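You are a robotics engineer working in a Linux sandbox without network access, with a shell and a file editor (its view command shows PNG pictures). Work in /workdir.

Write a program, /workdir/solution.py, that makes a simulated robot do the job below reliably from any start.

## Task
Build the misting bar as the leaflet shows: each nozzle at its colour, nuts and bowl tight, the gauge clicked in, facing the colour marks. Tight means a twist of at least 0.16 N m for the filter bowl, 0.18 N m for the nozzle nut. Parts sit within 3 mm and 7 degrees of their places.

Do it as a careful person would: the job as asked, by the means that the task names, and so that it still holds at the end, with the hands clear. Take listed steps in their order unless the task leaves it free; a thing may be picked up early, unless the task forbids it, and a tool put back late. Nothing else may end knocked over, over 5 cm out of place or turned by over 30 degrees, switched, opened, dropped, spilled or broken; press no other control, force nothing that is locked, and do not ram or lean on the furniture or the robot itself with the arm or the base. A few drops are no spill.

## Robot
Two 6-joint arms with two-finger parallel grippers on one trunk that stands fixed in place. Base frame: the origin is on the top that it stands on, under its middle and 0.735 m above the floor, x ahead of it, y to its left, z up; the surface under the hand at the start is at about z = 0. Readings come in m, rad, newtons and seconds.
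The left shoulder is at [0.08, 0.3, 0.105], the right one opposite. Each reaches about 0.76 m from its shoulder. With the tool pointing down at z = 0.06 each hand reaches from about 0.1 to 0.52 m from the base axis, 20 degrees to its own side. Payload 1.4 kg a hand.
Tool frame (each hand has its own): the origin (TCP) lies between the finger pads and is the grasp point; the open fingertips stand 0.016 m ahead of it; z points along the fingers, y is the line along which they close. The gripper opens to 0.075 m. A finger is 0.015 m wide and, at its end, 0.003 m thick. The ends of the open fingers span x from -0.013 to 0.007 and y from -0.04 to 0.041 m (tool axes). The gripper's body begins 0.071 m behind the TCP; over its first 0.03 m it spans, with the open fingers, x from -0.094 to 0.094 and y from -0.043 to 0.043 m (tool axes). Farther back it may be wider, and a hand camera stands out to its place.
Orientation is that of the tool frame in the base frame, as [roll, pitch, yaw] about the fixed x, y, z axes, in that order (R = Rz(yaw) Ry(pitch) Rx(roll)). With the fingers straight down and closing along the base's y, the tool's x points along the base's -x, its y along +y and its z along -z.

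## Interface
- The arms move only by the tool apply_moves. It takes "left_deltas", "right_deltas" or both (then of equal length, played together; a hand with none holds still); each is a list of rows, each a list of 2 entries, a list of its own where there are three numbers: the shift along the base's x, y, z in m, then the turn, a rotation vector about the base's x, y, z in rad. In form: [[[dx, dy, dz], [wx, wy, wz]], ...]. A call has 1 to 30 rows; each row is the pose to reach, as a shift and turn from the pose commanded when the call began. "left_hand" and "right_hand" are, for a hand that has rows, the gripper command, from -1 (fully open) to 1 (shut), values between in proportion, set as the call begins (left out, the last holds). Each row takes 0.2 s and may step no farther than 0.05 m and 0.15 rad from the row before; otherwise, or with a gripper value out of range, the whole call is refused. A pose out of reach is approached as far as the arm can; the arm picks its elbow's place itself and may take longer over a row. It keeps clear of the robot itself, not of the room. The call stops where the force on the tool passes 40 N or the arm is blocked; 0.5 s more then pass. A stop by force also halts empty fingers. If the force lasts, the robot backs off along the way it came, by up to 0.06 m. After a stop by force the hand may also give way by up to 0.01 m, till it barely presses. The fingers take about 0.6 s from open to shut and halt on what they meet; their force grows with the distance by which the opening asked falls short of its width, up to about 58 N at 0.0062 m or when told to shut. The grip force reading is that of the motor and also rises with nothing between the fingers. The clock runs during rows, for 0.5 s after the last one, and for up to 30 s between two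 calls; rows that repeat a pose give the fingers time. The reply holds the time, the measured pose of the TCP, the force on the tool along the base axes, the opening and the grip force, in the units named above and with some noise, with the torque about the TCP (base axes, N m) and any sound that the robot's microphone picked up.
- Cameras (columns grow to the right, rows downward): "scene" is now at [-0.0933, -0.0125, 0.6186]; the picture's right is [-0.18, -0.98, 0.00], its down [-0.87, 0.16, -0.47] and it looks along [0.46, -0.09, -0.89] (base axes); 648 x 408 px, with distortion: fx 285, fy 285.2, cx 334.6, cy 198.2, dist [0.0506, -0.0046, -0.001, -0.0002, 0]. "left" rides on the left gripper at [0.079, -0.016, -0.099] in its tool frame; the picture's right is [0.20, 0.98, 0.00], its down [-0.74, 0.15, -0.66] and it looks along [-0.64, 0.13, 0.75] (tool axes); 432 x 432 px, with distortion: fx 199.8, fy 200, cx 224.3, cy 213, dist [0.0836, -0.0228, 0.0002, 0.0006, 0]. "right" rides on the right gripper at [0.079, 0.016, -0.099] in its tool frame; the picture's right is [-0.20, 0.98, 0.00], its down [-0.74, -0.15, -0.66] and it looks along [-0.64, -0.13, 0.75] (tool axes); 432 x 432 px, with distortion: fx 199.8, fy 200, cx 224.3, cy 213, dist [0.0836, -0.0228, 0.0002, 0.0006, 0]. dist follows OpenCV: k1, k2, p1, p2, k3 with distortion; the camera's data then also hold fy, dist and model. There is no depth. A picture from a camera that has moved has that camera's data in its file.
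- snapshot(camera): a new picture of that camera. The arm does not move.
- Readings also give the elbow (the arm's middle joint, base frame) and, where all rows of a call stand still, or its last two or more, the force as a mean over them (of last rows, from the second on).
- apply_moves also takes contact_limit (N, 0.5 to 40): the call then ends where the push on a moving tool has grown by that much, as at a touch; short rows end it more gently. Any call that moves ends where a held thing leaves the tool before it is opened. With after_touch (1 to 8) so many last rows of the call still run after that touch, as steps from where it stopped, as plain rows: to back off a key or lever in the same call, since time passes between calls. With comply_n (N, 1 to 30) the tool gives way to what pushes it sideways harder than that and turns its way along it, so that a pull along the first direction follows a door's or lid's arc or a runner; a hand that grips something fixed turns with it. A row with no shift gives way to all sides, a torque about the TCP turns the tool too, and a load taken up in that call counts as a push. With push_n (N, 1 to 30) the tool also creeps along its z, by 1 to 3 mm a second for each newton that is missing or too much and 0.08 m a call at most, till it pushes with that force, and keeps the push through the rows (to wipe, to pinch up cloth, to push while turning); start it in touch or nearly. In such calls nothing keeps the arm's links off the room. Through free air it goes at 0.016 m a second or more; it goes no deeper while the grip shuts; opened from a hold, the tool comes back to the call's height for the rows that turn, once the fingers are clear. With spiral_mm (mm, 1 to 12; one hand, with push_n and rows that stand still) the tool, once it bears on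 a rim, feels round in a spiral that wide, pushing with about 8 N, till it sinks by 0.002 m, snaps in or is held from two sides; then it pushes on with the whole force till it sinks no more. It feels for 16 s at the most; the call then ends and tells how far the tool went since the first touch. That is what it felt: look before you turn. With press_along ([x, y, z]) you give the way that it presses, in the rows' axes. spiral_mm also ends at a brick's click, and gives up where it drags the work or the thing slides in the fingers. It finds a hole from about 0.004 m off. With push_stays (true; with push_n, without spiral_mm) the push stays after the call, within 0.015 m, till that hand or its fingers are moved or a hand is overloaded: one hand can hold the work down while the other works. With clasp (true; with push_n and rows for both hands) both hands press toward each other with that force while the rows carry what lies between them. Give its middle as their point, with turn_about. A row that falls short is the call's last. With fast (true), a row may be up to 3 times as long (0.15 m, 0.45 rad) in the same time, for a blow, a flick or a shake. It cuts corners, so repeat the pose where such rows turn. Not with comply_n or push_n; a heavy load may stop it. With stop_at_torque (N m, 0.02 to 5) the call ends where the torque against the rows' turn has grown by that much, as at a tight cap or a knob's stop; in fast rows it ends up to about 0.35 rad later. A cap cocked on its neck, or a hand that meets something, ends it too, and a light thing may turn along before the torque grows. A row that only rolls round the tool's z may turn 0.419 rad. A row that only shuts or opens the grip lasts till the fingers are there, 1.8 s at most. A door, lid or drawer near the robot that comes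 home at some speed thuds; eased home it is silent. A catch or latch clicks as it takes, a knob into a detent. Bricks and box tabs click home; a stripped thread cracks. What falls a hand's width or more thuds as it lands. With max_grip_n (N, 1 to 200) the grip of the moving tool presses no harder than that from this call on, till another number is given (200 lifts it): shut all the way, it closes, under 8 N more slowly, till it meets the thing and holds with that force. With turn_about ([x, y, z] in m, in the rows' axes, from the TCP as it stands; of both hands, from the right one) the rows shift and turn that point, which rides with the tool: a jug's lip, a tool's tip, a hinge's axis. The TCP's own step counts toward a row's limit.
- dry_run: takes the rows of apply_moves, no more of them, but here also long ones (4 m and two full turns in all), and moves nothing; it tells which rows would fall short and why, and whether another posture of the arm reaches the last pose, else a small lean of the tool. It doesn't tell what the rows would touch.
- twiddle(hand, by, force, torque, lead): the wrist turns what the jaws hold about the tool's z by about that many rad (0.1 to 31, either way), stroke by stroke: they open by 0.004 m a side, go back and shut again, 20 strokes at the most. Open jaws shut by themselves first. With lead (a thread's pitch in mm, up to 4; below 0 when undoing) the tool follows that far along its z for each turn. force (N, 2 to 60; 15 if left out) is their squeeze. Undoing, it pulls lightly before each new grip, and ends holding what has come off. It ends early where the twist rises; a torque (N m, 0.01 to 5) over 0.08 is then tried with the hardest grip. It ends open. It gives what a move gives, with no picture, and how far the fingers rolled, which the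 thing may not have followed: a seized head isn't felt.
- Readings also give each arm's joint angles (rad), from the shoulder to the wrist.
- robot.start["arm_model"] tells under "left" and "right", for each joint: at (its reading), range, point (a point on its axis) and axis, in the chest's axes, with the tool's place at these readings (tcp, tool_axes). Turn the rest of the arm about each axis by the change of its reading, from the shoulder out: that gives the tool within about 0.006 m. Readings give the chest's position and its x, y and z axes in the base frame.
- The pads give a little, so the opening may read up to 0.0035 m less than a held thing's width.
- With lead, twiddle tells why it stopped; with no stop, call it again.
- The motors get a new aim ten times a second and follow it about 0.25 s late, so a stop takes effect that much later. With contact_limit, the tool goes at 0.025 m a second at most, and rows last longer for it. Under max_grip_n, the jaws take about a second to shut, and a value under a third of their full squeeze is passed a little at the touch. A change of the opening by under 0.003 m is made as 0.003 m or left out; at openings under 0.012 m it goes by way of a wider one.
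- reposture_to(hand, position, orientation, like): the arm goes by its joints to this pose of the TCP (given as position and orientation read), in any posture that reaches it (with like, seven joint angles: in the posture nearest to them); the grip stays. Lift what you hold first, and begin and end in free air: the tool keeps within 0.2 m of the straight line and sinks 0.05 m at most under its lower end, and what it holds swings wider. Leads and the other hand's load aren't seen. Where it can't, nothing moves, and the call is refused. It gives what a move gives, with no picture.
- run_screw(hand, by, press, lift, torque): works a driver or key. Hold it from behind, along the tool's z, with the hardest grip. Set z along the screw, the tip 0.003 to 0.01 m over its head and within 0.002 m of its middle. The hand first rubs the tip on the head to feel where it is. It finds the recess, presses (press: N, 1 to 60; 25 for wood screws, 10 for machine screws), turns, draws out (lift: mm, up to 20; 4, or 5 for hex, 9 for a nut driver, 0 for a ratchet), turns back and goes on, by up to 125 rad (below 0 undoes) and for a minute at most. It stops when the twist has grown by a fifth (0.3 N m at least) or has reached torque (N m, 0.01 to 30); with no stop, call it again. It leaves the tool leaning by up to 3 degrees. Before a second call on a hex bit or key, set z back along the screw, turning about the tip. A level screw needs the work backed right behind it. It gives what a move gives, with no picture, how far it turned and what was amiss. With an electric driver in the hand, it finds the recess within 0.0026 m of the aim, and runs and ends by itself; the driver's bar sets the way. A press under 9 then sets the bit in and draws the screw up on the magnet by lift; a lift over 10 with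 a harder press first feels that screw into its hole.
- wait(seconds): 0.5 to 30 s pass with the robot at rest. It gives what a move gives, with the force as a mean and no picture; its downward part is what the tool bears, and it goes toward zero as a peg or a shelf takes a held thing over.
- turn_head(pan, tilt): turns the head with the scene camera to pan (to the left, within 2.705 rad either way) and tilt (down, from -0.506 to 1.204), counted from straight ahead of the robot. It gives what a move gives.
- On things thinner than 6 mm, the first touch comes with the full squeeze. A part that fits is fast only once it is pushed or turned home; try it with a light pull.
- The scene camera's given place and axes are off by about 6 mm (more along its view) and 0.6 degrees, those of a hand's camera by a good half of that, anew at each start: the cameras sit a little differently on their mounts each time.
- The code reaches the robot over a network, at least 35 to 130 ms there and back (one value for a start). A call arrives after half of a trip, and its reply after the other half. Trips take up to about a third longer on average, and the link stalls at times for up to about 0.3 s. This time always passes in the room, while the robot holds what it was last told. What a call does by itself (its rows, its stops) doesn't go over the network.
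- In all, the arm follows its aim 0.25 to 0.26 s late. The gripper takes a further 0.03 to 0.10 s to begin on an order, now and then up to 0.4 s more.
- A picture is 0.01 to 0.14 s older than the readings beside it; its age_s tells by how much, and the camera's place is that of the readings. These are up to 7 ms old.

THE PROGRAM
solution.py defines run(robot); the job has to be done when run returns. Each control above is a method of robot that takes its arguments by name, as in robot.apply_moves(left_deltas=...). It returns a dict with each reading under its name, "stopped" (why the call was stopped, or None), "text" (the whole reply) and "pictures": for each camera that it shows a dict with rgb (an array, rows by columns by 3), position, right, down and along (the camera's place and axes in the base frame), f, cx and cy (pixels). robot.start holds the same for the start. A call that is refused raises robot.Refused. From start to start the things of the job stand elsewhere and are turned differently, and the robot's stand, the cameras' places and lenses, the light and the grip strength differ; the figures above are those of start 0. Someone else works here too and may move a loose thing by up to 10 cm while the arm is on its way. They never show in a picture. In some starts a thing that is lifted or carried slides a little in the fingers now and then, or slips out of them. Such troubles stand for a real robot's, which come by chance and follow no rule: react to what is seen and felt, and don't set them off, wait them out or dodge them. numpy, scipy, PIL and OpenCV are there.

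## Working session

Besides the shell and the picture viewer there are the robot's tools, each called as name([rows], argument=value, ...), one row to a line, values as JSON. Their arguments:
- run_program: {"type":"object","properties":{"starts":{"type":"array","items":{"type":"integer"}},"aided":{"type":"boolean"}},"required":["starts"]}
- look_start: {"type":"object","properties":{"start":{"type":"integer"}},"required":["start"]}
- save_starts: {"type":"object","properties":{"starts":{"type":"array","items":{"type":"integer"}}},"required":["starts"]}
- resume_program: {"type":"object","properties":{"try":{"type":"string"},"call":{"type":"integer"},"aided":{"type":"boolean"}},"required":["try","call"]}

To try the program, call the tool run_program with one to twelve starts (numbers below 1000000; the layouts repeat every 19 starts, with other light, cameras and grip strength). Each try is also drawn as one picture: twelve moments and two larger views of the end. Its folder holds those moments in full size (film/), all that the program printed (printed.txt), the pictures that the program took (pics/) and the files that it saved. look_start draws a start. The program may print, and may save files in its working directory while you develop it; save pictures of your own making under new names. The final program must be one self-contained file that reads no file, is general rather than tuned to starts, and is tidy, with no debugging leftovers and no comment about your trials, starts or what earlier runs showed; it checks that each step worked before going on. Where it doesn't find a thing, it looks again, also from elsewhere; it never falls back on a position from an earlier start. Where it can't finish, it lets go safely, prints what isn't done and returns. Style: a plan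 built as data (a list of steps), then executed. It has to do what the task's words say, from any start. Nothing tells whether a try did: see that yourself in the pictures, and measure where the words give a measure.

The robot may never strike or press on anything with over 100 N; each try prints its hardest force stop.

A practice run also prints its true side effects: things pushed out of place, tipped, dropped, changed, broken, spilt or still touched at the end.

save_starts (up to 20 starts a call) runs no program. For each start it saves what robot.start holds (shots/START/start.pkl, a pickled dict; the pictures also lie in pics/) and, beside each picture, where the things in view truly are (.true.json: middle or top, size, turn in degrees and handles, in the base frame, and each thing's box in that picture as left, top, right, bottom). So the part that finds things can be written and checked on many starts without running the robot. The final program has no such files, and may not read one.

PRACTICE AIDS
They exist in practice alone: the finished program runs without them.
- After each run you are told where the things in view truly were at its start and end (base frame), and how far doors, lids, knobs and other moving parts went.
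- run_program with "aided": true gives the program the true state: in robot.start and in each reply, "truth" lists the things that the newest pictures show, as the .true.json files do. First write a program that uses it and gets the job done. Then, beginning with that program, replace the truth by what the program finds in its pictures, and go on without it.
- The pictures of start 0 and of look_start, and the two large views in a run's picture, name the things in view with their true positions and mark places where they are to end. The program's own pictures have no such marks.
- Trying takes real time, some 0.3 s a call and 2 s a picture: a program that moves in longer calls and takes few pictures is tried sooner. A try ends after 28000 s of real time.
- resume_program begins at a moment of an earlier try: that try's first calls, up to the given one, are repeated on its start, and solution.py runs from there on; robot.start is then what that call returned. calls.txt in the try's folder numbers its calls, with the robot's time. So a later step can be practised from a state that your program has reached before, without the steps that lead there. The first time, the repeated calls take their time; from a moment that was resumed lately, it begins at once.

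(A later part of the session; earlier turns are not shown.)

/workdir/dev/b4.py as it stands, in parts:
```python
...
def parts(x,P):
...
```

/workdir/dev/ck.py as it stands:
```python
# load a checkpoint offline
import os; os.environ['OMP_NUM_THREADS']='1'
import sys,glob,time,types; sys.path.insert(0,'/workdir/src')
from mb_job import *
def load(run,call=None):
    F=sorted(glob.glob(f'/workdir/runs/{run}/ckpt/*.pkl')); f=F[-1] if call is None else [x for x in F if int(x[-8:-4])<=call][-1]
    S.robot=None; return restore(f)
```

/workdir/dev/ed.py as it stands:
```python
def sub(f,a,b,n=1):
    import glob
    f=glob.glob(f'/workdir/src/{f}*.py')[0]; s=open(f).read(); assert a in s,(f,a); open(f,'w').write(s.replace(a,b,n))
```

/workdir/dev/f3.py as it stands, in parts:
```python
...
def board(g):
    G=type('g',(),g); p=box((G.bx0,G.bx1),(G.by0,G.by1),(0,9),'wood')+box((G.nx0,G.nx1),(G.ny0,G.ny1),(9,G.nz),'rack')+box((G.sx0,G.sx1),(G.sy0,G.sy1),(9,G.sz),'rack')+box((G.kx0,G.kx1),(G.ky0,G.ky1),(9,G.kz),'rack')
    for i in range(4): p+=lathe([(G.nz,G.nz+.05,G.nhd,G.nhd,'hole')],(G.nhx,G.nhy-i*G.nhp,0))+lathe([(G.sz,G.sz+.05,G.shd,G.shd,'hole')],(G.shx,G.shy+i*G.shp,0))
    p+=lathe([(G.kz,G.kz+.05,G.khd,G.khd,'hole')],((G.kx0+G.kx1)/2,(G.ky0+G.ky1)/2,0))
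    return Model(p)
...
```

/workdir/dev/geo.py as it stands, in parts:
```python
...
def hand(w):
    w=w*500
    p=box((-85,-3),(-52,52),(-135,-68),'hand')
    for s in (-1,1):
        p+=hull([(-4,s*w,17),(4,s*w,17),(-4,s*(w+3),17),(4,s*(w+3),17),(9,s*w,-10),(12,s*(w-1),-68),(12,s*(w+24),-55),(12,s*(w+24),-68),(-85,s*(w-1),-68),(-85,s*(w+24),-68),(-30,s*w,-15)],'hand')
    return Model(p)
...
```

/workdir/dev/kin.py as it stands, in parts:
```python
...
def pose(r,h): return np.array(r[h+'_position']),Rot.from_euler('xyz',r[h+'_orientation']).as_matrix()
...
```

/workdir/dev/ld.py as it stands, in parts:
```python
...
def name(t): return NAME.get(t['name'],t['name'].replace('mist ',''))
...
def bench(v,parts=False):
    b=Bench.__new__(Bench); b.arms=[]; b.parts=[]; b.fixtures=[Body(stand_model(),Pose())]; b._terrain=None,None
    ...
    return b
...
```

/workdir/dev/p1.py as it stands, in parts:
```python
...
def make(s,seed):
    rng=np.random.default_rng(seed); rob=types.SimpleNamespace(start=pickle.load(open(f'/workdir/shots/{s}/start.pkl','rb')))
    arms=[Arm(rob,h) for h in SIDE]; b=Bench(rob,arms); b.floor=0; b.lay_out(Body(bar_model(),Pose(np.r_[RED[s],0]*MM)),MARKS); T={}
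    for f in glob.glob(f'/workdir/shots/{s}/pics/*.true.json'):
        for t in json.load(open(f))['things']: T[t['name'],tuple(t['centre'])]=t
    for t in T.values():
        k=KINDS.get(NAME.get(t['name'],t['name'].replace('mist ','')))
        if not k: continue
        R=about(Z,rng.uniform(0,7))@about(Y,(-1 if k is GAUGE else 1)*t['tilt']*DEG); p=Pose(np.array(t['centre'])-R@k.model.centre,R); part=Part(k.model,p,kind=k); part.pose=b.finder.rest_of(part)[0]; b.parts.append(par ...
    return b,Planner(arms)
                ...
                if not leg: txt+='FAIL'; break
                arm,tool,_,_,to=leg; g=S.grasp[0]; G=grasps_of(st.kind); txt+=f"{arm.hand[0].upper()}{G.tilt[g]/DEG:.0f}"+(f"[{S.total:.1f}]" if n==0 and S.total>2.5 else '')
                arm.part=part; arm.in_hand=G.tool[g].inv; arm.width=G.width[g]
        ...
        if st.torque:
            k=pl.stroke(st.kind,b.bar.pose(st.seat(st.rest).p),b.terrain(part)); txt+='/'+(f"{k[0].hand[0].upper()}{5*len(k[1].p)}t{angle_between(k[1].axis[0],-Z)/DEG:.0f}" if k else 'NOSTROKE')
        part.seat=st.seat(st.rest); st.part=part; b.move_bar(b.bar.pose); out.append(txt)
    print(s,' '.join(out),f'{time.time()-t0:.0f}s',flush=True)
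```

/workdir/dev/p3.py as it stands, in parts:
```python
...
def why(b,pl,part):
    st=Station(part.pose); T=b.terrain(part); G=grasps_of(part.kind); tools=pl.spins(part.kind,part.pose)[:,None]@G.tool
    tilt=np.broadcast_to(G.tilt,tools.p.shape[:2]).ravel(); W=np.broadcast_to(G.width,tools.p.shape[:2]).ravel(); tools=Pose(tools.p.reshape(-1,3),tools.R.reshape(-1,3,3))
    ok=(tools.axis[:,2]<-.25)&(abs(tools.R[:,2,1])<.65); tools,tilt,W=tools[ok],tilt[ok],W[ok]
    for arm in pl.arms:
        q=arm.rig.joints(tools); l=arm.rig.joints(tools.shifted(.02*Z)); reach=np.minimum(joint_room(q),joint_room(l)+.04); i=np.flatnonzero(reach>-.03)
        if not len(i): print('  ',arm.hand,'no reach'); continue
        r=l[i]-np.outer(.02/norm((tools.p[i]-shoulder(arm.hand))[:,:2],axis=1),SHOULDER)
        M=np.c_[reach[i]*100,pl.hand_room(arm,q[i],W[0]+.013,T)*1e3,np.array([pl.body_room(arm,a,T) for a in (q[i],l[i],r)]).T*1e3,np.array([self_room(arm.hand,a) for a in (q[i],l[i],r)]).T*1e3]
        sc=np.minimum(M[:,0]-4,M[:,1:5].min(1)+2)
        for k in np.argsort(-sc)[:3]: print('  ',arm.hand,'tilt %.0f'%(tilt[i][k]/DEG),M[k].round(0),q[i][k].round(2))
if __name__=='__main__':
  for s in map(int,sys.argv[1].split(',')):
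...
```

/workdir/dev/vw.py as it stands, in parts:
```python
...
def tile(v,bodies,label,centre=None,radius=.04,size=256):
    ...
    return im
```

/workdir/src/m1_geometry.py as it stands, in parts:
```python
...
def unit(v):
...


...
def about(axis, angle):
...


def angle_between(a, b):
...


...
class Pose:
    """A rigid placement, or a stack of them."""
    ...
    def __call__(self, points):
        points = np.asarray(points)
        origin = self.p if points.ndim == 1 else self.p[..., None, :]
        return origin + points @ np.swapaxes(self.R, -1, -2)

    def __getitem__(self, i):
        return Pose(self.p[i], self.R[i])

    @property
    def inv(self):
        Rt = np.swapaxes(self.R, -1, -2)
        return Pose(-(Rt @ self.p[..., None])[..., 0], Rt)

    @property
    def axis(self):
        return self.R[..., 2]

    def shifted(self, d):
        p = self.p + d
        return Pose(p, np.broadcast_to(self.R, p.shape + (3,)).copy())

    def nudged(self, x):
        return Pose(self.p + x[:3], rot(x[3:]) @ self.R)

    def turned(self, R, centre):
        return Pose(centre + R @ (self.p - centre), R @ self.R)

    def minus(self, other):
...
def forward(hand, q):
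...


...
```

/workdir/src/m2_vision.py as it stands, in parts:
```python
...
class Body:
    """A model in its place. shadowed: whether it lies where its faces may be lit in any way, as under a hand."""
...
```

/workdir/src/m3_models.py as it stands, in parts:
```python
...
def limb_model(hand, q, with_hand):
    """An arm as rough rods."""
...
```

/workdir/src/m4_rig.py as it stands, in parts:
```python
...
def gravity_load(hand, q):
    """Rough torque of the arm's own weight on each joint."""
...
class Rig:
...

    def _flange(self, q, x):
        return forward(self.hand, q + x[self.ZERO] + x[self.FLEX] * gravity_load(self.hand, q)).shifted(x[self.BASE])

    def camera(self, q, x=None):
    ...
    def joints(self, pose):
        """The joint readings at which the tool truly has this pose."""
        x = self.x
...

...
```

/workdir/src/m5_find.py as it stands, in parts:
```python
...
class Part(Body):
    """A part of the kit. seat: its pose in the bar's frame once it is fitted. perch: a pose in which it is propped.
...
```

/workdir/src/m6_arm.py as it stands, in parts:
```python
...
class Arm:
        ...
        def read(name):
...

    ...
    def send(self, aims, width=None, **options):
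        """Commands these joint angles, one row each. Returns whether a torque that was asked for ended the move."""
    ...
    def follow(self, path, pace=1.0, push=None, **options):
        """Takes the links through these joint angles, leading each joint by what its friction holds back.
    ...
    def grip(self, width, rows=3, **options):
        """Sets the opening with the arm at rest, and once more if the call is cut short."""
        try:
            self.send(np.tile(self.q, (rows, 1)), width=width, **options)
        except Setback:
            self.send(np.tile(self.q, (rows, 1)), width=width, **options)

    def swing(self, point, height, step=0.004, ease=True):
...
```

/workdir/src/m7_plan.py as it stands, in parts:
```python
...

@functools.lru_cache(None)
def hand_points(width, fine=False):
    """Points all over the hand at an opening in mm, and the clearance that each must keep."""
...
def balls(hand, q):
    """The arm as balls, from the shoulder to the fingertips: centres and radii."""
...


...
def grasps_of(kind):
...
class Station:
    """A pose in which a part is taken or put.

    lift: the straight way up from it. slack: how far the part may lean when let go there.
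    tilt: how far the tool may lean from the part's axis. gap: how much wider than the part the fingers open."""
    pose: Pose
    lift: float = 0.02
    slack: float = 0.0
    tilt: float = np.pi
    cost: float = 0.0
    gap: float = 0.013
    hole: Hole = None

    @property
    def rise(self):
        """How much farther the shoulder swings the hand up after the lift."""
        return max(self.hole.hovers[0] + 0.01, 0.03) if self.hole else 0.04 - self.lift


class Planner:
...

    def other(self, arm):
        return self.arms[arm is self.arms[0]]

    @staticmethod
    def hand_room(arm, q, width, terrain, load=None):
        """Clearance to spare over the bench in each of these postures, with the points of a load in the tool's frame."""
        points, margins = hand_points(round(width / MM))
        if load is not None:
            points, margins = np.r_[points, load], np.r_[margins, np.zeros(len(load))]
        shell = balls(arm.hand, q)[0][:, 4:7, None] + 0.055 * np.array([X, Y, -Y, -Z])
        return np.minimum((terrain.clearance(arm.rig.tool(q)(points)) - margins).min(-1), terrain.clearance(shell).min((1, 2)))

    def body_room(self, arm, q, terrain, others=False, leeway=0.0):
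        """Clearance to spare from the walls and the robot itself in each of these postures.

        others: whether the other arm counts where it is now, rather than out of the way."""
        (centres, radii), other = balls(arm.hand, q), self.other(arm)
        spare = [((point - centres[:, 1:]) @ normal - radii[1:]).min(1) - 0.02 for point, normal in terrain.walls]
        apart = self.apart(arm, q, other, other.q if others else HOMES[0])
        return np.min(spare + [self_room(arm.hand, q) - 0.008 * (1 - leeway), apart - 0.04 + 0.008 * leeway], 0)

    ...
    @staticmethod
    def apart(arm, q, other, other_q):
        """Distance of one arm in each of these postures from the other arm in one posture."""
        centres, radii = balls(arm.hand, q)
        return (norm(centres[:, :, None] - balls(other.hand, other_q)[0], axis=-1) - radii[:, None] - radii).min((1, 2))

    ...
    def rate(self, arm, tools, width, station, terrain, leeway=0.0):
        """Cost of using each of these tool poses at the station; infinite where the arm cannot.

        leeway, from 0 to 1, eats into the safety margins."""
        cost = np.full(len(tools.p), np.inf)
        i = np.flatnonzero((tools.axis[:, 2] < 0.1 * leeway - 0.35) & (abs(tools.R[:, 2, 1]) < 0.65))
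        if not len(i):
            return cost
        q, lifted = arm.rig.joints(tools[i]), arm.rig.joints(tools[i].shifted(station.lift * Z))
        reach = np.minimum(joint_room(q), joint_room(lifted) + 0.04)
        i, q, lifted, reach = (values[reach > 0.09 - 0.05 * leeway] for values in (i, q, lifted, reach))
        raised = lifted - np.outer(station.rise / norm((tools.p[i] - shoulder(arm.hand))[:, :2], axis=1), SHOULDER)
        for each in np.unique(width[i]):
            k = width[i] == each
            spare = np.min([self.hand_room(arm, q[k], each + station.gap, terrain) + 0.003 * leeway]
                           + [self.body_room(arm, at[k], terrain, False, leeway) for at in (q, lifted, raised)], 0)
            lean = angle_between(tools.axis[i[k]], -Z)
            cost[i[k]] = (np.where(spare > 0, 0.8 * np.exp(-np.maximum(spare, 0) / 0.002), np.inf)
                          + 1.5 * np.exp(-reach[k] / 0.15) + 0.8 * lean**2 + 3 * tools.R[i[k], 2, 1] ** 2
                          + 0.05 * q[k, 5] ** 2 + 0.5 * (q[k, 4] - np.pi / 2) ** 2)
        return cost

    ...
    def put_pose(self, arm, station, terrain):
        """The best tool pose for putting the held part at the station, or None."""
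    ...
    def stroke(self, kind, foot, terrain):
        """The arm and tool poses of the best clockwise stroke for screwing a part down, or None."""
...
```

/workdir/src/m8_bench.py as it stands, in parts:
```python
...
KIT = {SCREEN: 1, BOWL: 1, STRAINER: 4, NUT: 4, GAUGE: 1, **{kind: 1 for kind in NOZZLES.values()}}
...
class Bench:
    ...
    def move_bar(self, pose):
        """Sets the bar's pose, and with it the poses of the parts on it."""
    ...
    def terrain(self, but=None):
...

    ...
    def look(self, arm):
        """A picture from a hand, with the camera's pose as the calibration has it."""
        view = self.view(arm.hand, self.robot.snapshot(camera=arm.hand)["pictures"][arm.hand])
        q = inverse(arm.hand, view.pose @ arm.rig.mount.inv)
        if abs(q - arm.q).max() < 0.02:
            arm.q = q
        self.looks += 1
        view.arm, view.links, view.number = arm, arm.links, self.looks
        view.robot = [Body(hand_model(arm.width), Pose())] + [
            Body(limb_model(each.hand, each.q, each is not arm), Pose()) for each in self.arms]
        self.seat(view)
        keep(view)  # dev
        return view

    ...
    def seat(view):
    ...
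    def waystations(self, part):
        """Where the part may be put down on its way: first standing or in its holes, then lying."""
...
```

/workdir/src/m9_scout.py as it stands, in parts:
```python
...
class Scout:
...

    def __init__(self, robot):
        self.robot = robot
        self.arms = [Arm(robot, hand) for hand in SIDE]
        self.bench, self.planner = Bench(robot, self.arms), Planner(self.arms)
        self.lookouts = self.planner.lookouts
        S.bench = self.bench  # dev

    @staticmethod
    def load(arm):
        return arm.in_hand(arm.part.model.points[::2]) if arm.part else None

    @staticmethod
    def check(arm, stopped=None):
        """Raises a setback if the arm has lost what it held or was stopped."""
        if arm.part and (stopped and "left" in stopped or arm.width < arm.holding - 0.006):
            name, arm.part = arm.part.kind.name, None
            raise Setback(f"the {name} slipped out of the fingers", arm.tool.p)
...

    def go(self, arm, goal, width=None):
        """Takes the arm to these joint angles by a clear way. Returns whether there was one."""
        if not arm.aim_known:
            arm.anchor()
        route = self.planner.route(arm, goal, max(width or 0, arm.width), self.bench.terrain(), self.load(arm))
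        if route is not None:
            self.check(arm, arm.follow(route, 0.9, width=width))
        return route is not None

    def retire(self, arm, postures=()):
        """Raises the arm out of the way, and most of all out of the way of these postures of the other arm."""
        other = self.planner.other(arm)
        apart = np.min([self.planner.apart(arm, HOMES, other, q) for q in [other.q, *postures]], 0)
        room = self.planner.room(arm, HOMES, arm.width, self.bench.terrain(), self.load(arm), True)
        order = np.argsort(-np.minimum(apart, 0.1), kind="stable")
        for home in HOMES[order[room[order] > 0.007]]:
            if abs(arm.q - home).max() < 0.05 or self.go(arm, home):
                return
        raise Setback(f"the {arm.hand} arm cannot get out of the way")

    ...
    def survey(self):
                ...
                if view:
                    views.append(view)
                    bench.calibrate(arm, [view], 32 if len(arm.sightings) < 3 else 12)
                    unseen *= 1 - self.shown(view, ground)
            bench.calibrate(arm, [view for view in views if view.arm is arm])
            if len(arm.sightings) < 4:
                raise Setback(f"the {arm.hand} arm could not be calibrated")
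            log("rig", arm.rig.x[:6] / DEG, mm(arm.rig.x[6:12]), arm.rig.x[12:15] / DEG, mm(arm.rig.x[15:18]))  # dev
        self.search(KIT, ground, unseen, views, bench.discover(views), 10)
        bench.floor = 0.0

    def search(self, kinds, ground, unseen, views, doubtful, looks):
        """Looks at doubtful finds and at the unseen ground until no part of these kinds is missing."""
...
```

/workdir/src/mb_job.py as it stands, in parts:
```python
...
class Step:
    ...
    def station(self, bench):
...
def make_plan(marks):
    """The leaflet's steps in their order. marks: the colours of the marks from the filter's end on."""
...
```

View /workdir/pics/v.png

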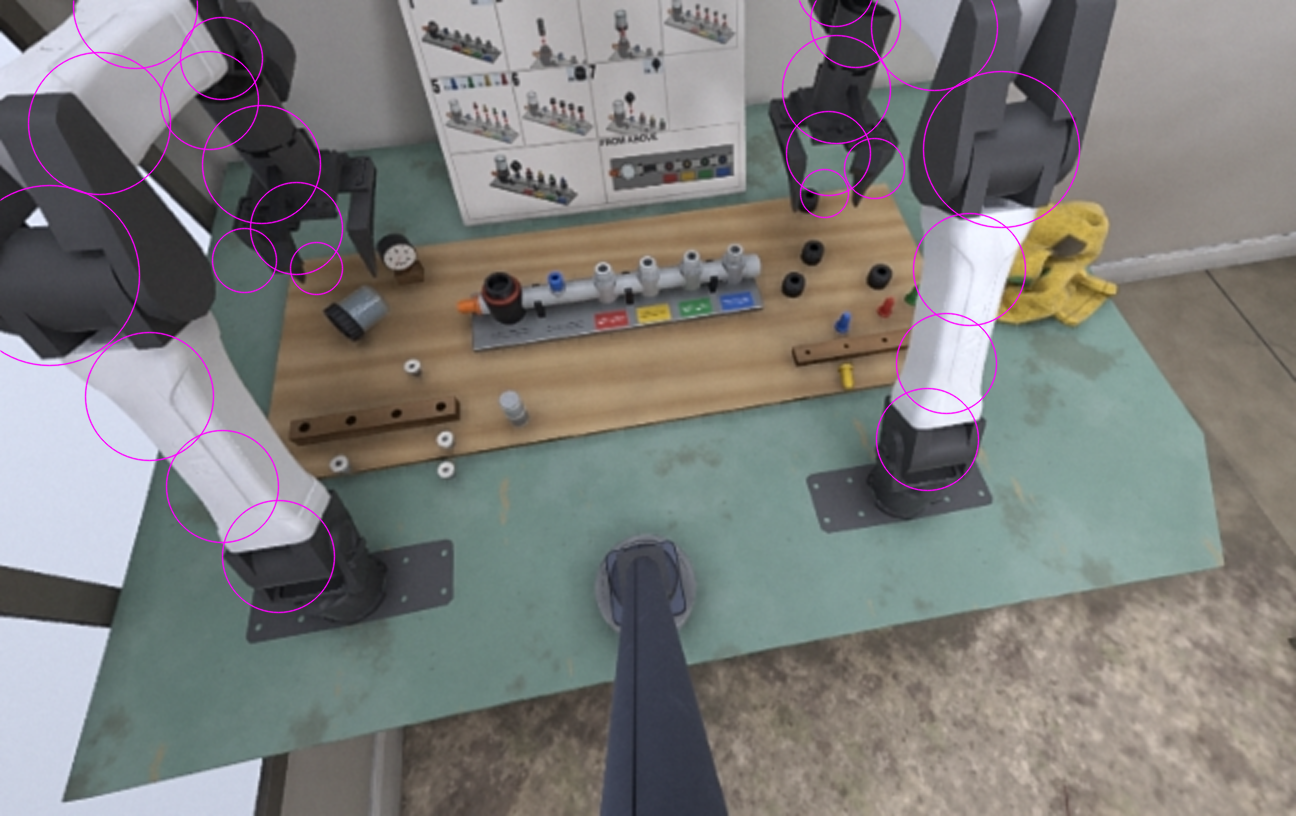

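```bash
cd /workdir; python3 - <<'E'
import cv2,numpy as np
ims=[cv2.imread(f'runs/016_start{n}/film/{f}') for n,f in (('36','07_850s.png'),('36','04_305s.png'))]
print(ims[0].shape)
cv2.imwrite('pics/v.png',np.hstack(ims))
E
```

```text
(400, 640, 3)
```

View /workdir/pics/v.png

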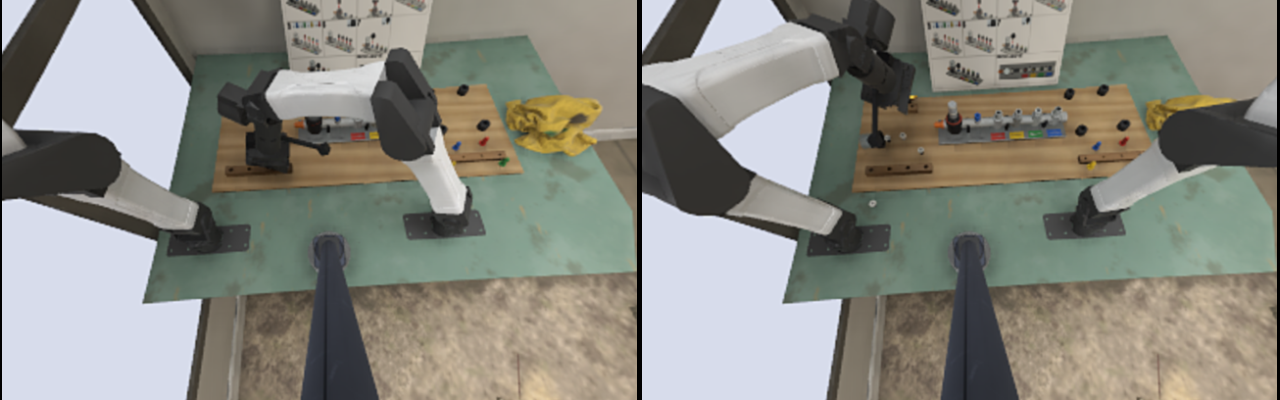

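```bash
cd /workdir; python3 - <<'E'
import sys; sys.path.insert(0,'dev')
from ed import sub
sub('m6','''        try:
            self.send(np.tile(self.q, (rows, 1)), width=width, **options)
        except Setback:
            self.send''','''        held = self.part
        try:
            self.send(np.tile(self.q, (rows, 1)), width=width, **options)
        except Setback:
            if held:
                raise
            self.send''')
sub('m4','''    def _flange(self, q, x):
        return forward(self.hand, q + x[self.ZERO] + x[self.FLEX] * gravity_load(self.hand, q)).shifted(x[self.BASE])
''','''    @property
    def base(self):
        return self.x[self.BASE]

    def true(self, q, x=None):
        """The joints' true angles at these readings."""
        x = self.x if x is None else x
        return q + x[self.ZERO] + x[self.FLEX] * gravity_load(self.hand, q)

    def _flange(self, q, x):
        return forward(self.hand, self.true(q, x)).shifted(x[self.BASE])
''')
sub('m7','''        shell = balls(arm.hand, q)[0][:, 4:7, None] + 0.055 * np.array([X, Y, -Y, -Z])
''','''        centres, radii = balls(arm.hand, arm.rig.true(q))
        shell = centres[:, 4:8, None] + arm.rig.base + (radii[4:8, None, None] + 0.003) * UNDERSIDE
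''')
sub('m7','''@functools.lru_cache(None)
def hand_points''','''UNDERSIDE = unit(np.array([way for way in itertools.product((-1, 0, 1), (-1, 0, 1), (-1, 0)) if any(way)], float))


@functools.lru_cache(None)
def hand_points''')
sub('m7','''        spare = [((point - centres[:, 1:]) @ normal''','''        spare = [((point - arm.rig.base - centres[:, 1:]) @ normal''')
sub('m7','''            lean = angle_between(tools.axis[i[k]], -Z)
''','''            lean, sight = angle_between(tools.axis[i[k]], -Z), tools.R[i[k], 2] @ unit(arm.rig.mount.p)
''')
sub('m7','''                          + 0.05 * q[k, 5] ** 2 + 0.5 * (q[k, 4] - np.pi / 2) ** 2)''','''                          + 0.05 * q[k, 5] ** 2 + 0.5 * (q[k, 4] - np.pi / 2) ** 2 + 3 * np.minimum(q[k, 1] + 0.1, 0) ** 2
                          + 4 * np.minimum(sight - 0.5, 0) ** 2 + 8 * np.maximum(sight - 0.92, 0) * station.filling)''')
sub('m7','''    tilt: how far the tool may lean from the part's axis. gap: how much wider than the part the fingers open."""''','''    tilt: how far the tool may lean from the part's axis. gap: how much wider than the part the fingers open."""''')
sub('m7','''    @property
    def rise(self):''','''    @property
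    def filling(self):
        """Whether the part goes into a close hole here, which the camera should then see from the side."""
        return self.hole is not None and self.hole.play < 0.0015

    @property
    def rise(self):''')
sub('m9','''        self.arms = [Arm(robot, hand) for hand in SIDE]
''','''        self.arms = left, right = [Arm(robot, hand) for hand in SIDE]
        left.other, right.other = right, left
''')
sub('m7','''    def other(self, arm):
        return self.arms[arm is self.arms[0]]

''','')
sub('m7','''(centres, radii), other = balls(arm.hand, q), self.other(arm)''','''centres, radii = balls(arm.hand, q)''')
sub('m7','''self.apart(arm, q, other, other.q if others else HOMES[0])''','''self.apart(arm, q, arm.other.q if others else HOMES[0])''')
sub('m7','''def apart(arm, q, other, other_q):''','''def apart(arm, q, other_q):''')
sub('m7','''balls(other.hand, other_q)''','''balls(arm.other.hand, other_q)''')
sub('m9','''        other = self.planner.other(arm)
        apart = np.min([self.planner.apart(arm, HOMES, other, q) for q in [other.q, *postures]], 0)''','''        apart = np.min([self.planner.apart(arm, HOMES, q) for q in [arm.other.q, *postures]], 0)''')
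sub('m9','''        other = self.planner.other(arm)
        if self.planner.apart(arm, postures, other, other.q).min() < distance:
            self.retire(other, postures)''','''        if self.planner.apart(arm, postures, arm.other.q).min() < distance:
            self.retire(arm.other, postures)''')
s=open('src/m9_scout.py').read(); i=s.index('    @staticmethod\n    def check'); j=s.index('    def go(self'); open('src/m9_scout.py','w').write(s[:i]+s[j:])
sub('m9','self.check(arm, arm.follow(route, 0.9, width=width))','arm.follow(route, 0.9, width=width)')
sub('m9','''        self.search(KIT, ground''','''        bench.fixtures[0].pose = Pose(np.mean([arm.rig.base for arm in self.arms], 0) * [1, 1, 0])
        self.search(KIT, ground''')
sub('m8','''Body(limb_model(each.hand, each.q, each is not arm), Pose())''','''Body(limb_model(each.hand, each.rig.true(each.q), each is not arm), Pose(each.rig.base))''')
E
sed -i 's/arms=\[Arm(rob,h) for h in SIDE\];/arms=[Arm(rob,h) for h in SIDE]; arms[0].other,arms[1].other=arms[::-1];/' dev/p1.py
cat > dev/t11.py <<'E'
import sys; sys.path.insert(0,'/workdir/dev')
from ck import *
for r in sorted(glob.glob('/workdir/runs/016_*')):
    j=load(r.split('/')[-1],130); n=int(r.split('start')[-1]); print(n,mm(j.bench.board.pose.p[:2])-RED[n%19],*[mm(a.rig.x[6:9]) for a in j.arms])
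E
python3 dev/t11.py; (python3 dev/p1.py 0,1,2,3,4,5,6,7,8,9 0 > /tmp/a.txt 2>&1 & python3 dev/p1.py 10,11,12,13,14,15,16,17,18 0 > /tmp/b.txt 2>&1; wait); cat /tmp/a.txt /tmp/b.txt
```

```text
10 [ 0.8 -2. ] [-10.6   1.4   1. ] [-4.1  4.6 -1.2]
12 [-5.5  1.2] [-5.8 -0.6  0.4] [-15.8   7.1   1.4]
14 [-2.8 -0.4] [-15.3   4.4   2. ] [3.2 0.2 0.7]
16 [-1.7 -5.7] [ -9.3 -11.8   0.9] [ 6.3 -5.2  1.7]
18 [13.9  1.3] [ 8.4 -1.7  1.7] [12.1 -0.7  0.5]
20 [11.8 -6.5] [ 19.2 -13.   -1. ] [ 8.7 -6.6  3.2]
21 [1.7 4.8] [11.3  3.3 -1.5] [15.5  5.  -4.2]
22 [-14.    2.4] [-22.5   2.8  -2.8] [-14.2   4.1   0. ]
34 [0.5 4.9] [0.1 8.4 1.7] [-0.9  9.6 -0.1]
36 [ 8.7 -4.3] [ -5.5 -11.7   1. ] [  0.4 -10.9   2.1]
5 [3.3 1.3] [ 4.9 -1.4  2.8] [-4.3  1.1  2.9]
8 [9.3 2.1] [7.5 2.5 0.6] [-6.4  7.9  0.5]
0 scr:L15 bow:L100[4.7]>l>R-60>s>L15/L205t5 str:L15 str:R25 str:L25 str:L-5[3.3]>h>R25 red:R15 yel:R100[7.1]>l>L-60>h>R25 gre:R15 blu:R10 nut:R15/R175t10 nut:R10/R205t5 nut:R10/R205t5 nut:R10/R205t5 gau:L15 17s
1 scr:L15 bow:L15/L165t10 str:R20 str:R10 str:L35[2.6] str:L45[2.9] red:R100[6.7]>l>L-65>h>R20 yel:R10 gre:? blu:R5 nut:R10/R205t5 nut:R10/R205t5 nut:R10/R205t5 nut:?/R205t5 gau:L-55[3.8]>h>R20 8s
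2 scr:L10 bow:L-60[3.5]>s>L10/L205t5 str:R15 str:R-50[3.3] str:L30 str:R15 red:R10 yel:R-5 gre:R85[8.3]>l>L-60>h>R20 blu:R0 nut:R10/R205t0 nut:R5/R205t5 nut:R5/R205t5 nut:R5/R205t5 gau:L90[6.4]>l>L-55>h>R20 13s
3 scr:L10 bow:L65[3.5]>s>L10/L205t0 str:L10 str:L15 str:L20 str:L20 red:R95[7.5]>l>L-60>h>L10 yel:R10 gre:? blu:R95[8.5]>l>L-60>h>L25 nut:R15/L205t0 nut:R10/L205t5 nut:R10/R205t5 nut:R10/R205t5 gau:L-55[4.3]>h>L10 15s
4 scr:L-15 bow:L-60[3.0]>s>L15/L205t5 str:L15 str:R20 str:L20 str:L25 red:R20 yel:R15 gre:R15 blu:R15 nut:R20/L205t5 nut:R20/R205t5 nut:R10/R205t5 nut:R10/R205t5 gau:L-50[4.3]>h>L10 6s
5 scr:L15 bow:L75[4.9]>s>L15/L165t10 str:L20 str:R15 str:L35 str:R15 red:? yel:R10 gre:? blu:R-5 nut:R10/R205t5 nut:R10/R205t5 nut:R10/R205t5 nut:R5/R205t5 gau:L-55[4.1]>h>R20 6s
6 scr:L10 bow:L-60[3.4]>s>L5/L205t0 str:L5 str:L0 str:L10 str:? red:L15 yel:L10 gre:L20 blu:L15 nut:L10/L205t0 nut:L10/L205t5 nut:R25/L205t5 nut:R15/L205t5 gau:L-90[6.0]>l>L-60>h>L5 9s
7 scr:L20 bow:L15/L135t15 str:R15 str:R15 str:R10 str:R30 red:R15 yel:R10 gre:R10 blu:R10 nut:R10/R205t0 nut:R10/R205t5 nut:R15/R205t5 nut:R10/R205t5 gau:L100[7.0]>l>L-55>h>R20 10s
8 scr:L15 bow:L-60[3.0]>s>L15/L205t5 str:L15 str:L25 str:L5[4.2]>h>R25 str:L-20[3.9]>h>R25 red:R15 yel:R10 gre:R10 blu:R10 nut:R15/R175t10 nut:R10/R205t5 nut:R10/R205t5 nut:R10/R205t5 gau:L-60[4.9]>h>L15 10s
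9 scr:L15 bow:L15/L135t15 str:R15 str:R10 str:R20 str:R15 red:R15 yel:R10 gre:R100[6.6]>l>L-65>h>R15 blu:R10 nut:R10/R205t0 nut:R15/R205t5 nut:R10/R205t5 nut:R10/R205t5 gau:L95[6.7]>l>L50>h>R20 13s
10 scr:L15 bow:L-60[3.1]>s>L15/L135t15 str:R15 str:R10 str:R20 str:R15 red:? yel:R100[7.0]>l>L-65>h>R15 gre:R15 blu:R10 nut:R10/R205t0 nut:R10/R205t5 nut:R10/R205t5 nut:R10/R205t5 gau:L-55[3.8]>h>R20 16s
11 scr:L20 bow:R-50[3.3]>s>L20/L135t15 str:R15 str:R15 str:R15 str:R30 red:R15 yel:R10 gre:R10 blu:R10 nut:R10/R205t0 nut:R10/R205t5 nut:R10/R205t5 nut:R15/R205t5 gau:L95[6.4]>l>L50>h>R20 12s
12 scr:L15 bow:L65[4.0]>s>L15/L205t5 str:L15 str:L25 str:L25 str:L35 red:R15 yel:R10 gre:R15 blu:R15 nut:R20/R175t10 nut:R10/R205t5 nut:R10/R205t5 nut:R10/R205t5 gau:L-55[3.8]>h>L15 9s
13 scr:L15 bow:L15/L205t0 str:L10 str:L10 str:L15 str:? red:R100[6.6]>l>L-65>h>L10 yel:L15 gre:L20 blu:L20 nut:L10/L205t0 nut:L25/L205t5 nut:R20/L205t5 nut:R15/L205t5 gau:L-90[5.8]>l>L-60>h>L5 9s
14 scr:L15 bow:L-60[3.7]>s>L15/L205t5 str:L15 str:L20 str:L25 str:L-25[4.3]>h>R25 red:R-10 yel:R15 gre:? blu:R95[7.3]>l>L-60>h>R25 nut:R15/R175t10 nut:R10/R205t5 nut:R15/R205t5 nut:R10/R205t5 gau:L95[6.8]>l>L-60>h>L15 13s
15 scr:L80[5.6]>l>L50 bow:L60[3.2]>s>L15/L205t5 str:R20 str:L15 str:? str:? red:R15 yel:R15 gre:? blu:R15 nut:R20/L205t5 nut:R15/R205t5 nut:R15/R205t5 nut:R10/R205t5 gau:L100[7.3]>l>L-60>h>L10 11s
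16 scr:L15 bow:L65[4.0]>s>L15/L165t10 str:R15 str:R10 str:R45 str:L-5[2.9]>h>R15 red:R15 yel:R10 gre:R15 blu:R10 nut:R10/R205t5 nut:R15/R205t5 nut:R10/R205t5 nut:R45[3.0]>s>R10/R205t5 gau:L-60[4.6]>h>L15 9s
17 scr:R-60[3.6]>s>L20 bow:R-55[3.9]>s>L20/L135t15 str:R15 str:R30 str:R35 str:L-10[3.2]>h>R15 red:? yel:R-5 gre:R10 blu:R10 nut:R10/R205t0 nut:R10/R205t5 nut:R10/R205t5 nut:R10/R205t5 gau:L-55[3.3]>h>R20 9s
18 scr:L20 bow:L15/L135t15 str:R15 str:L35 str:R35 str:R35 red:R15 yel:R10 gre:R15 blu:R10 nut:R10/R205t0 nut:R10/R205t5 nut:R10/R205t5 nut:R10/R205t5 gau:L95[6.4]>l>L50>h>R20 9s
```

```bash
cd /workdir; python3 - <<'E'
import sys; sys.path.insert(0,'dev')
from ed import sub
sub('m9','''Pose(np.mean([arm.rig.base for arm in self.arms], 0) * [1, 1, 0])''','''Pose(np.mean([arm.rig.base for arm in self.arms], 0) * [0.7, 0.7, 0])''')
E
sed -i 's/S.robot=None; return restore(f)/S.robot=None; j=restore(f); j.arms[0].other,j.arms[1].other=j.arms[::-1]; j.bench.fixtures[0].pose=Pose(np.mean([a.rig.base for a in j.arms],0)*[.7,.7,0]); return j/' dev/ck.py
cat > dev/t9.py <<'E'
import sys; sys.path.insert(0,'/workdir/dev')
from ck import *
src=open('/workdir/dev/p3.py').read(); exec(src[src.index('def why'):src.index("if __name__")].replace('part.pose)[:,None]','part.pose,72)[:,None]'))
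j=load('016_start22',308); b=j.bench
for st in j.plan[6:10]:
    for p in [p for p in b.parts if p.kind is st.kind]:
        w=j.planner.way(p,st.station(b),b.waystations(p),b.terrain(p),()); print(p.kind.name,mm(p.middle),p.pose.axis,w and (w[0].hand,S.grasp,S.total,w[0].rig.joints(w[1])))
        if not w:
            P=p.pose
            for skew in (0,25,-25,45,-45,60,-60):
                p.pose=P.turned(about(Z,skew*DEG),P(.018*Z)); print(skew); why(b,j.planner,p)
            p.pose=P
E
python3 dev/t9.py 2>&1 | cut -c1-150
```

```text
red nozzle [ 138.6 -314.5   17.3] [-0.988 -0.091 -0.122] None
0
   left tilt 135 [  3. -10. -47. -54. -56.  22.  24.  33.] [ 1.27  1.06  0.81  0.81  0.76 -2.03]
   left tilt 130 [  9.  -8. -51. -58. -60.  14.  15.  26.] [ 1.29  0.99  0.95  0.7   0.86 -1.97]
   left tilt 130 [ 10.  -7. -53. -59. -61.  13.  21.  35.] [ 1.3   1.09  0.7   0.92  0.88 -1.96]
   right tilt -75 [ 22.  -8. -28. -28. -28. -20. -20. -20.] [-1.06 -0.11  2.56  1.25  0.96 -1.19]
   right tilt -70 [ 21.  -8. -31. -33. -33. -23. -25. -25.] [-1.13 -0.12  2.58  1.26  0.91 -1.26]
   right tilt -70 [ 21.  -9. -31. -33. -33. -23. -25. -25.] [-1.15 -0.11  2.58  1.26  0.92 -1.27]
25
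   left tilt 135 [ 32.  -6. -62. -65. -66.  14.  26.  30.] [ 1.34  1.02  0.81  0.74  1.03 -1.43]
   left tilt 135 [ 56.  -7. -63. -66. -67.   6.  22.  30.] [ 1.34  0.93  1.02  0.55  1.04 -1.45]
   left tilt 135 [ 59.  -8. -62. -66. -69.  -4.  16.  28.] [ 1.35  0.87  1.18  0.38  1.06 -1.47]
   right tilt 125 [ 3. -8. -7. -7. -7.  1.  1.  1.] [-0.47  0.16  2.34  1.45  1.69  2.01]
   right tilt 130 [-0. -8. -4. -5. -5.  4.  3.  3.] [-0.4   0.2   2.32  1.48  1.72  2.06]
   right tilt 120 [ 5. -6. -8. -8. -8.  0.  0.  0.] [-0.52  0.13  2.35  1.44  1.65  1.96]
-25
   left tilt -75 [ 79.  -8. -44. -52. -54.  10.  26.  30.] [1.35 0.84 1.24 0.27 1.52 0.97]
   left tilt -70 [ 87. -18. -45. -53. -55.   2.  22.  32.] [1.37 0.81 1.32 0.18 1.61 0.98]
   left tilt -75 [ 64. -10. -48. -54. -57.  14.  26.  29.] [1.37 0.89 1.1  0.44 1.57 0.95]
   right tilt -75 [ 31. -10. -22. -21. -21. -14. -13. -13.] [ 0.59 -0.55  2.68  1.17  2.13  1.02]
   right tilt -75 [ 24.  -8. -22. -21. -21. -14. -13. -13.] [ 0.73 -0.16  2.6   1.23  2.21  1.27]
   right tilt -75 [ 33. -14. -20. -22. -22. -12. -14. -14.] [ 0.51 -0.68  2.7   1.15  2.09  0.91]
45
   left tilt 135 [ 14. -10. -70. -67. -67.  15.  19.  19.] [ 1.37  1.08  0.67  0.79  1.19 -1.01]
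   left tilt 135 [ 40. -13. -75. -70. -70.  12.  19.  19.] [ 1.39  0.98  0.89  0.61  1.23 -1.04]
   left tilt 135 [ 58. -17. -79. -72. -73.   9.  15.  20.] [ 1.4   0.91  1.05  0.47  1.28 -1.07]
   right tilt 120 [ 5. -6.  5. -7. -7. 13.  1.  1.] [-0.33  0.15  2.33  1.43  1.75  1.85]
   right tilt 115 [ 7. -6.  5. -7. -7. 13.  1.  1.] [-0.4   0.13  2.34  1.41  1.72  1.79]
   right tilt 105 [13. -7. -1. -7. -7.  7.  1.  1.] [-0.55  0.01  2.41  1.35  1.65  1.69]
-45
   left tilt -75 [ 55.  -8. -36. -42. -45.  11.  24.  28.] [1.28 0.96 1.01 0.44 1.23 0.66]
   left tilt -70 [ 70.  -7. -36. -43. -45.   3.  23.  30.] [1.3  0.9  1.15 0.29 1.3  0.69]
   left tilt -75 [ 40.  -7. -40. -46. -47.  16.  22.  27.] [1.31 1.   0.88 0.58 1.31 0.64]
   right tilt 135 [ -2. -10.  -8.  -9.  -9.  -0.  -1.  -1.] [ 0.04  0.23  2.32  1.51  1.47 -2.04]
   right tilt 130 [  0.  -8. -11. -12. -12.  -3.  -4.  -4.] [ 0.11  0.18  2.35  1.48  1.5  -1.99]
   right tilt 125 [  3.  -8. -15. -15. -15.  -7.  -7.  -7.] [ 0.18  0.14  2.38  1.46  1.53 -1.94]
60
   left tilt 135 [  9.  -2. -73. -67. -72.  10.  14.  14.] [ 1.39  1.09  0.63  0.78  1.3  -0.72]
   left tilt 135 [ 32.  -6. -80. -71. -77.   7.  13.  14.] [ 1.41  1.01  0.82  0.64  1.37 -0.76]
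   left tilt 135 [ 48. -13. -87. -76. -81.   5.   7.  14.] [ 1.43  0.95  0.95  0.52  1.43 -0.8 ]
   right tilt 105 [11. -5.  3. -9. -9. 11. -1. -1.] [-0.41  0.13  2.34  1.38  1.72  1.59]
   right tilt 110 [10. -6.  3. -9. -9. 11. -1. -1.] [-0.33  0.13  2.34  1.39  1.76  1.65]
   right tilt 120 [ 7. -6.  3. -9. -9. 11. -1. -1.] [-0.18  0.15  2.33  1.42  1.83  1.77]
-60
   left tilt -75 [  2.  -8. -31. -36. -38.  24.  24.  29.] [1.25 1.18 0.57 0.77 1.05 0.41]
   left tilt -70 [ 39.  -7. -31. -37. -39.  13.  25.  30.] [1.26 1.04 0.86 0.52 1.09 0.46]
   left tilt -70 [ 43.  -8. -32. -38. -41.  11.  23.  27.] [1.26 1.02 0.9  0.5  1.1  0.46]
   right tilt 120 [  4.  -6.  -3. -10. -10.   5.  -2.  -2.] [ 0.09  0.13  2.36  1.44  1.49 -1.82]
   right tilt 110 [  8.  -6.  -8. -10. -10.   0.  -2.  -2.] [ 0.24  0.08  2.4   1.4   1.55 -1.7 ]
   right tilt 115 [  6.  -6.  -5. -10. -10.   3.  -2.  -2.] [ 0.16  0.1   2.38  1.42  1.52 -1.76]
yellow nozzle [ 255.2 -236.6   25.1] [0.008 0.005 1.   ] ('right', (np.int64(90), 0, 0), np.float64(0.261187524066843), array([ 0.273, -0.238,  2.362,
green nozzle [ 213.  -381.9   24.7] [0.006 0.001 1.   ] ('right', (np.int64(89), 0, 0), np.float64(0.31044449297650556), array([-0.481, -0.276,  2.388
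blue nozzle [ 143.6 -264.9   16.7] [-0.97   0.198 -0.142] None
0
   left tilt -75 [100.  -9. -23. -30. -33.   5.  25.  34.] [1.36 0.64 1.62 0.09 1.64 1.06]
   left tilt -70 [ 99.  -8. -24. -30. -33.  -3.  17.  33.] [1.38 0.62 1.66 0.03 1.74 1.07]
   left tilt -70 [ 98.  -9. -25. -32. -35.  -5.  16.  32.] [1.39 0.62 1.66 0.03 1.74 1.07]
   right tilt 130 [ 1. -9. -5. -5. -5.  3.  3.  3.] [ 0.61  0.2   2.32  1.48  1.5  -1.97]
   right tilt 135 [-2. -9. -1. -3. -3.  7.  5.  5.] [ 0.55  0.24  2.29  1.51  1.47 -2.02]
   right tilt 125 [  3. -10.  -8.  -8.  -8.  -0.  -0.  -0.] [ 0.68  0.15  2.35  1.45  1.53 -1.93]
25
   left tilt 135 [ 18.  -9. -26. -33. -35.  19.  19.  28.] [ 1.26  0.74  1.41  0.43  0.85 -1.88]
   left tilt 135 [ 19.  -8. -29. -35. -37.  15.  21.  34.] [ 1.26  0.79  1.28  0.59  0.86 -1.87]
   left tilt 135 [ 21.  -7. -32. -37. -39.  13.  27.  42.] [ 1.27  0.85  1.13  0.75  0.87 -1.85]
   right tilt -75 [ 33. -13. -16. -15. -15.  -8.  -7.  -7.] [ 1.17 -0.44  2.67  1.15  2.2   1.05]
   right tilt -75 [ 35. -19. -15. -20. -20.  -7. -12. -12.] [ 1.11 -0.57  2.69  1.13  2.16  0.95]
   right tilt -75 [ 30. -13. -21. -15. -15. -13.  -7.  -7.] [ 1.22 -0.31  2.64  1.17  2.23  1.15]
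-25
   left tilt -70 [103.  -8. -16. -21. -24.   5.  22.  33.] [1.27 0.69 1.55 0.09 1.33 0.7 ]
   left tilt -75 [ 96.  -9. -16. -22. -24.  11.  28.  31.] [1.26 0.73 1.45 0.21 1.26 0.68]
   left tilt -70 [104.  -9. -17. -23. -26.   3.  20.  30.] [1.28 0.68 1.56 0.08 1.34 0.71]
   right tilt 90 [17. -6. -4. -6. -6.  4.  2.  2.] [ 0.96  0.02  2.45  1.3   1.66 -1.39]
   right tilt 95 [14. -6.  4. -6. -6. 12.  2.  2.] [ 0.88  0.11  2.4   1.35  1.62 -1.45]
   right tilt 90 [15. -6.  2. -6. -6. 10.  2.  2.] [ 0.95  0.12  2.41  1.33  1.66 -1.39]
45
   left tilt 135 [ 58.  -9. -34. -41. -44.  -3.   4.  20.] [ 1.34  0.64  1.64  0.08  1.12 -1.48]
   left tilt 135 [ 61.  -8. -36. -42. -45.  -7.  13.  28.] [ 1.33  0.67  1.53  0.22  1.1  -1.45]
   left tilt 135 [ 63.  -7. -38. -44. -46.   3.  23.  32.] [ 1.33  0.71  1.42  0.37  1.08 -1.43]
   right tilt -75 [ 25.  -8. -28. -28. -28. -20. -20. -20.] [-0.53 -0.11  2.56  1.22  0.92 -1.17]
   right tilt 115 [  0.  -7. -30. -29. -29. -22. -21. -21.] [-0.33  0.04  2.45  1.4   1.46  2.06]
   right tilt 115 [  0.  -9. -32. -31. -31. -24. -23. -23.] [-0.33  0.04  2.46  1.39  1.46  2.06]
-45
   left tilt -70 [ 75.  -8. -12. -18. -20.  30.  30.  33.] [1.21 0.82 1.28 0.34 1.05 0.39]
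   left tilt -65 [ 80.  -8. -12. -18. -20.  29.  29.  31.] [1.22 0.75 1.44 0.16 1.1  0.44]
   left tilt -75 [ 67.  -9. -13. -18. -20.  28.  28.  31.] [1.21 0.89 1.13 0.52 1.01 0.34]
   right tilt -70 [13. -6. -3. -4. -4.  5.  4.  4.] [ 0.65 -0.01  2.4   1.35  2.    1.79]
   right tilt -65 [11. -6. -3. -4. -4.  5.  4.  4.] [0.73 0.02 2.4  1.37 2.04 1.87]
   right tilt -60 [ 9. -6. -3. -4. -4.  5.  4.  4.] [0.81 0.06 2.4  1.39 2.07 1.96]
60
   left tilt 135 [ 31.  -2. -42. -46. -46.  25.  25.  25.] [ 1.31  0.98  0.81  0.9   1.08 -1.02]
   left tilt 135 [ 52.  -3. -43. -47. -48.  24.  25.  25.] [ 1.33  0.89  1.    0.75  1.12 -1.04]
   left tilt 135 [ 68.  -4. -43. -48. -49.  21.  25.  25.] [ 1.34  0.82  1.15  0.61  1.17 -1.07]
   right tilt -75 [20. -8. -9. -7. -7. -1.  1.  1.] [-0.38 -0.01  2.48  1.27  0.98 -1.28]
   right tilt -70 [ 20.  -7. -10. -10. -10.  -2.  -2.  -2.] [-0.45 -0.01  2.5   1.28  0.93 -1.34]
   right tilt 125 [ -0.  -8. -10. -11. -11.  -2.  -3.  -3.] [-0.06  0.16  2.35  1.45  1.61  2.06]
-60
   left tilt -60 [ 63. -18. -10. -15. -18.  29.  29.  31.] [1.19 0.82 1.33 0.23 0.93 0.24]
   left tilt -65 [ 60.  -9. -11. -16. -18.  30.  30.  33.] [1.19 0.89 1.15 0.45 0.9  0.18]
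   left tilt -65 [ 60. -10. -11. -16. -18.  28.  28.  31.] [1.19 0.88 1.18 0.43 0.9  0.18]
   right tilt -70 [12. -5. -0. -5. -5.  8.  3.  3.] [ 0.54 -0.06  2.42  1.36  1.93  1.93]
   right tilt -65 [ 5. -5.  1. -5. -5.  9.  3.  3.] [ 0.63 -0.02  2.41  1.39  1.97  2.01]
   right tilt -65 [ 1. -4. -5. -5. -5.  3.  3.  3.] [ 0.66 -0.11  2.45  1.36  1.99  2.05]
```

```bash
cd /workdir; cat > dev/p4.py <<'E'
# offline plan test on surveyed layouts (first checkpoint of runs)
import sys; sys.path.insert(0,'/workdir/dev')
from ck import *
for r in sys.argv[1].split(','):
    F=sorted(glob.glob(f'/workdir/runs/{r}/ckpt/*.pkl')); j=load(r,int(F[0][-8:-4])); b,pl=j.bench,j.planner; out=[]; t0=time.time()
    for p in b.parts: p.model=p.kind.model
    for st in make_plan(b.marks):
        P=[p for p in b.parts if p.kind is st.kind and not p.seat]; goal=st.station(b); txt=st.kind.name[:3]+':'
        if P:
            part=min(P,key=lambda p:norm(p.middle-goal.pose.p))
            for n in range(6):
                leg=pl.way(part,goal,b.waystations(part),b.terrain(part),())
                if not leg: txt+=f'FAIL{mm(part.middle)[:2].round()}'; break
                arm,tool,_,_,to=leg; g=S.grasp[0]; G=grasps_of(st.kind); txt+=f"{arm.hand[0].upper()}{G.tilt[g]/DEG:.0f}"+(f"[{S.total:.1f}]" if n==0 and S.total>2.5 else '')+(f"!{S.grasp[1:]}" if S.grasp[1] else '')
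                arm.part=part; arm.in_hand=G.tool[g].inv; arm.width=G.width[g]
                if pl.put_pose(arm,to,b.terrain(part)) is None: txt+='NOPUT'
                arm.part=None; part.pose=to.pose
                if to is goal: break
                txt+='>'+('h' if to.hole else 'l' if part.tip>.5 else 's')+'>'
        else: part=Part(st.kind.model,goal.pose,kind=st.kind); b.parts.append(part); txt+='?'
        if st.torque:
            k=pl.stroke(st.kind,b.bar.pose(st.seat(st.rest).p),b.terrain(part)); txt+='/'+(f"{k[0].hand[0].upper()}{5*len(k[1].p)}" if k else 'NOSTROKE')
        part.seat=st.seat(st.rest); st.part=part; b.move_bar(b.bar.pose)
        if '>' in txt or '!' in txt or '?' in txt or 'FAIL' in txt or 'NO' in txt or '[' in txt: out.append(txt)
    print(int(r.split('start')[1])%19,' '.join(out),f'{time.time()-t0:.0f}s',flush=True)
E
ls -d runs/013* runs/012* | tr '\n' ' '; (python3 dev/p4.py 016_start20,016_start21,016_start22,016_start5,016_start8,016_start10,013_start4,013_start7,013_start9 > /tmp/a.txt 2>&1 & python3 dev/p4.py 016_start12,016_start14,016_start34,016_start16,016_start36,016_start18,014_start6,014_start13 > /tmp/b.txt 2>&1; wait); cat /tmp/a.txt /tmp/b.txt | cut -c1-330
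```

```text
runs/012_start0 runs/012_start1 runs/012_start2 runs/012_start4 runs/012_start6 runs/012_start7 runs/013_start0 runs/013_start1 runs/013_start11 runs/013_start15 runs/013_start17 runs/013_start2 runs/013_start3 runs/013_start4 runs/013_start7 runs/013_start9 1 red:R100[6.5]>l>L-65>h>R20 nut:R145[8.1]>l>L-60>s>R10/R205 nut:R40[2.6]>s>R10/R205 gau:L-85[6.0]>l>L-55>h>R20 27s
2 bow:L-60[4.0]>s>L10/L205 str:R-70[4.5]>l>R40 gre:R120[7.7]>l>L-60>h>R15 gau:L-50[4.1]!(1, 25)>h>R20 17s
3 bow:L70[4.4]>s>L15/L205 red:FAIL[ 139. -314.] blu:FAIL[ 144. -265.] gau:L-95[7.0]!(1, 0)>l>L-55>h>L10 15s
5 bow:L-60[3.0]>s>L15/L195 gau:L-60[4.8]!(1, -25)>h>L15 12s
8 bow:L70[4.5]>s>L15/L205 str:L-15!(0.5, 0) str:L-20[4.6]>h>R25 str:? gau:L100[7.3]>l>L-60>h>L15 16s
10 bow:L-60[3.1]>s>R20/L125 red:R-65[4.4]>h>R15 yel:R100[6.6]>l>L-65>h>R15 gau:L-55[4.2]>h>R20 12s
4 bow:L70[4.4]>s>L15/L205 gau:L-55[4.2]!(0.5, 0)>h>L10 7s
7 gau:L-85[5.9]!(1, 25)>l>L-55>h>R20 8s
9 gre:R55[4.1]>h>R15 gau:L-55[4.2]>h>R20 8s
12 bow:L65[3.7]>s>L15/L205 str:? gau:L110[7.6]!(1, -25)>l>L-60>h>L15 19s
14 bow:L-85[5.5]>l>L-60>s>L15/L150 str:L-20[4.2]>h>R25 gre:R-70[9.3]!(0.5, 0)>l>L-65>h>R25 blu:L105[9.6]!(1, 0)>l>L-65>h>R25 gau:L105[7.3]!(1, -25)>l>L-55>h>R30 18s
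15 scr:L95[5.8]>l>L50 bow:L70[4.2]>s>L15/L205 gau:L-85[6.6]>l>L-55>h>L15 10s
16 bow:L-60[3.2]>s>L15/L150 str:L-5[2.9]>h>R15 nut:R35>s>R5/R205 gau:L-80[6.5]>l>L-55>h>R25 16s
17 scr:R-60[3.7]>s>L20 bow:L-60[4.4]>s>L20/L130 str:L-10[3.2]>h>R15 gau:L-55[4.3]!(1, -25)>h>R20 12s
18 gau:? 6s
Traceback (most recent call last):
  File "/workdir/dev/p4.py", line 5, in <module>
    F=sorted(glob.glob(f'/workdir/runs/{r}/ckpt/*.pkl')); j=load(r,int(F[0][-8:-4])); b,pl=j.bench,j.planner; out=[]; t0=time.time()
                                                                       ~^^^
IndexError: list index out of range
```

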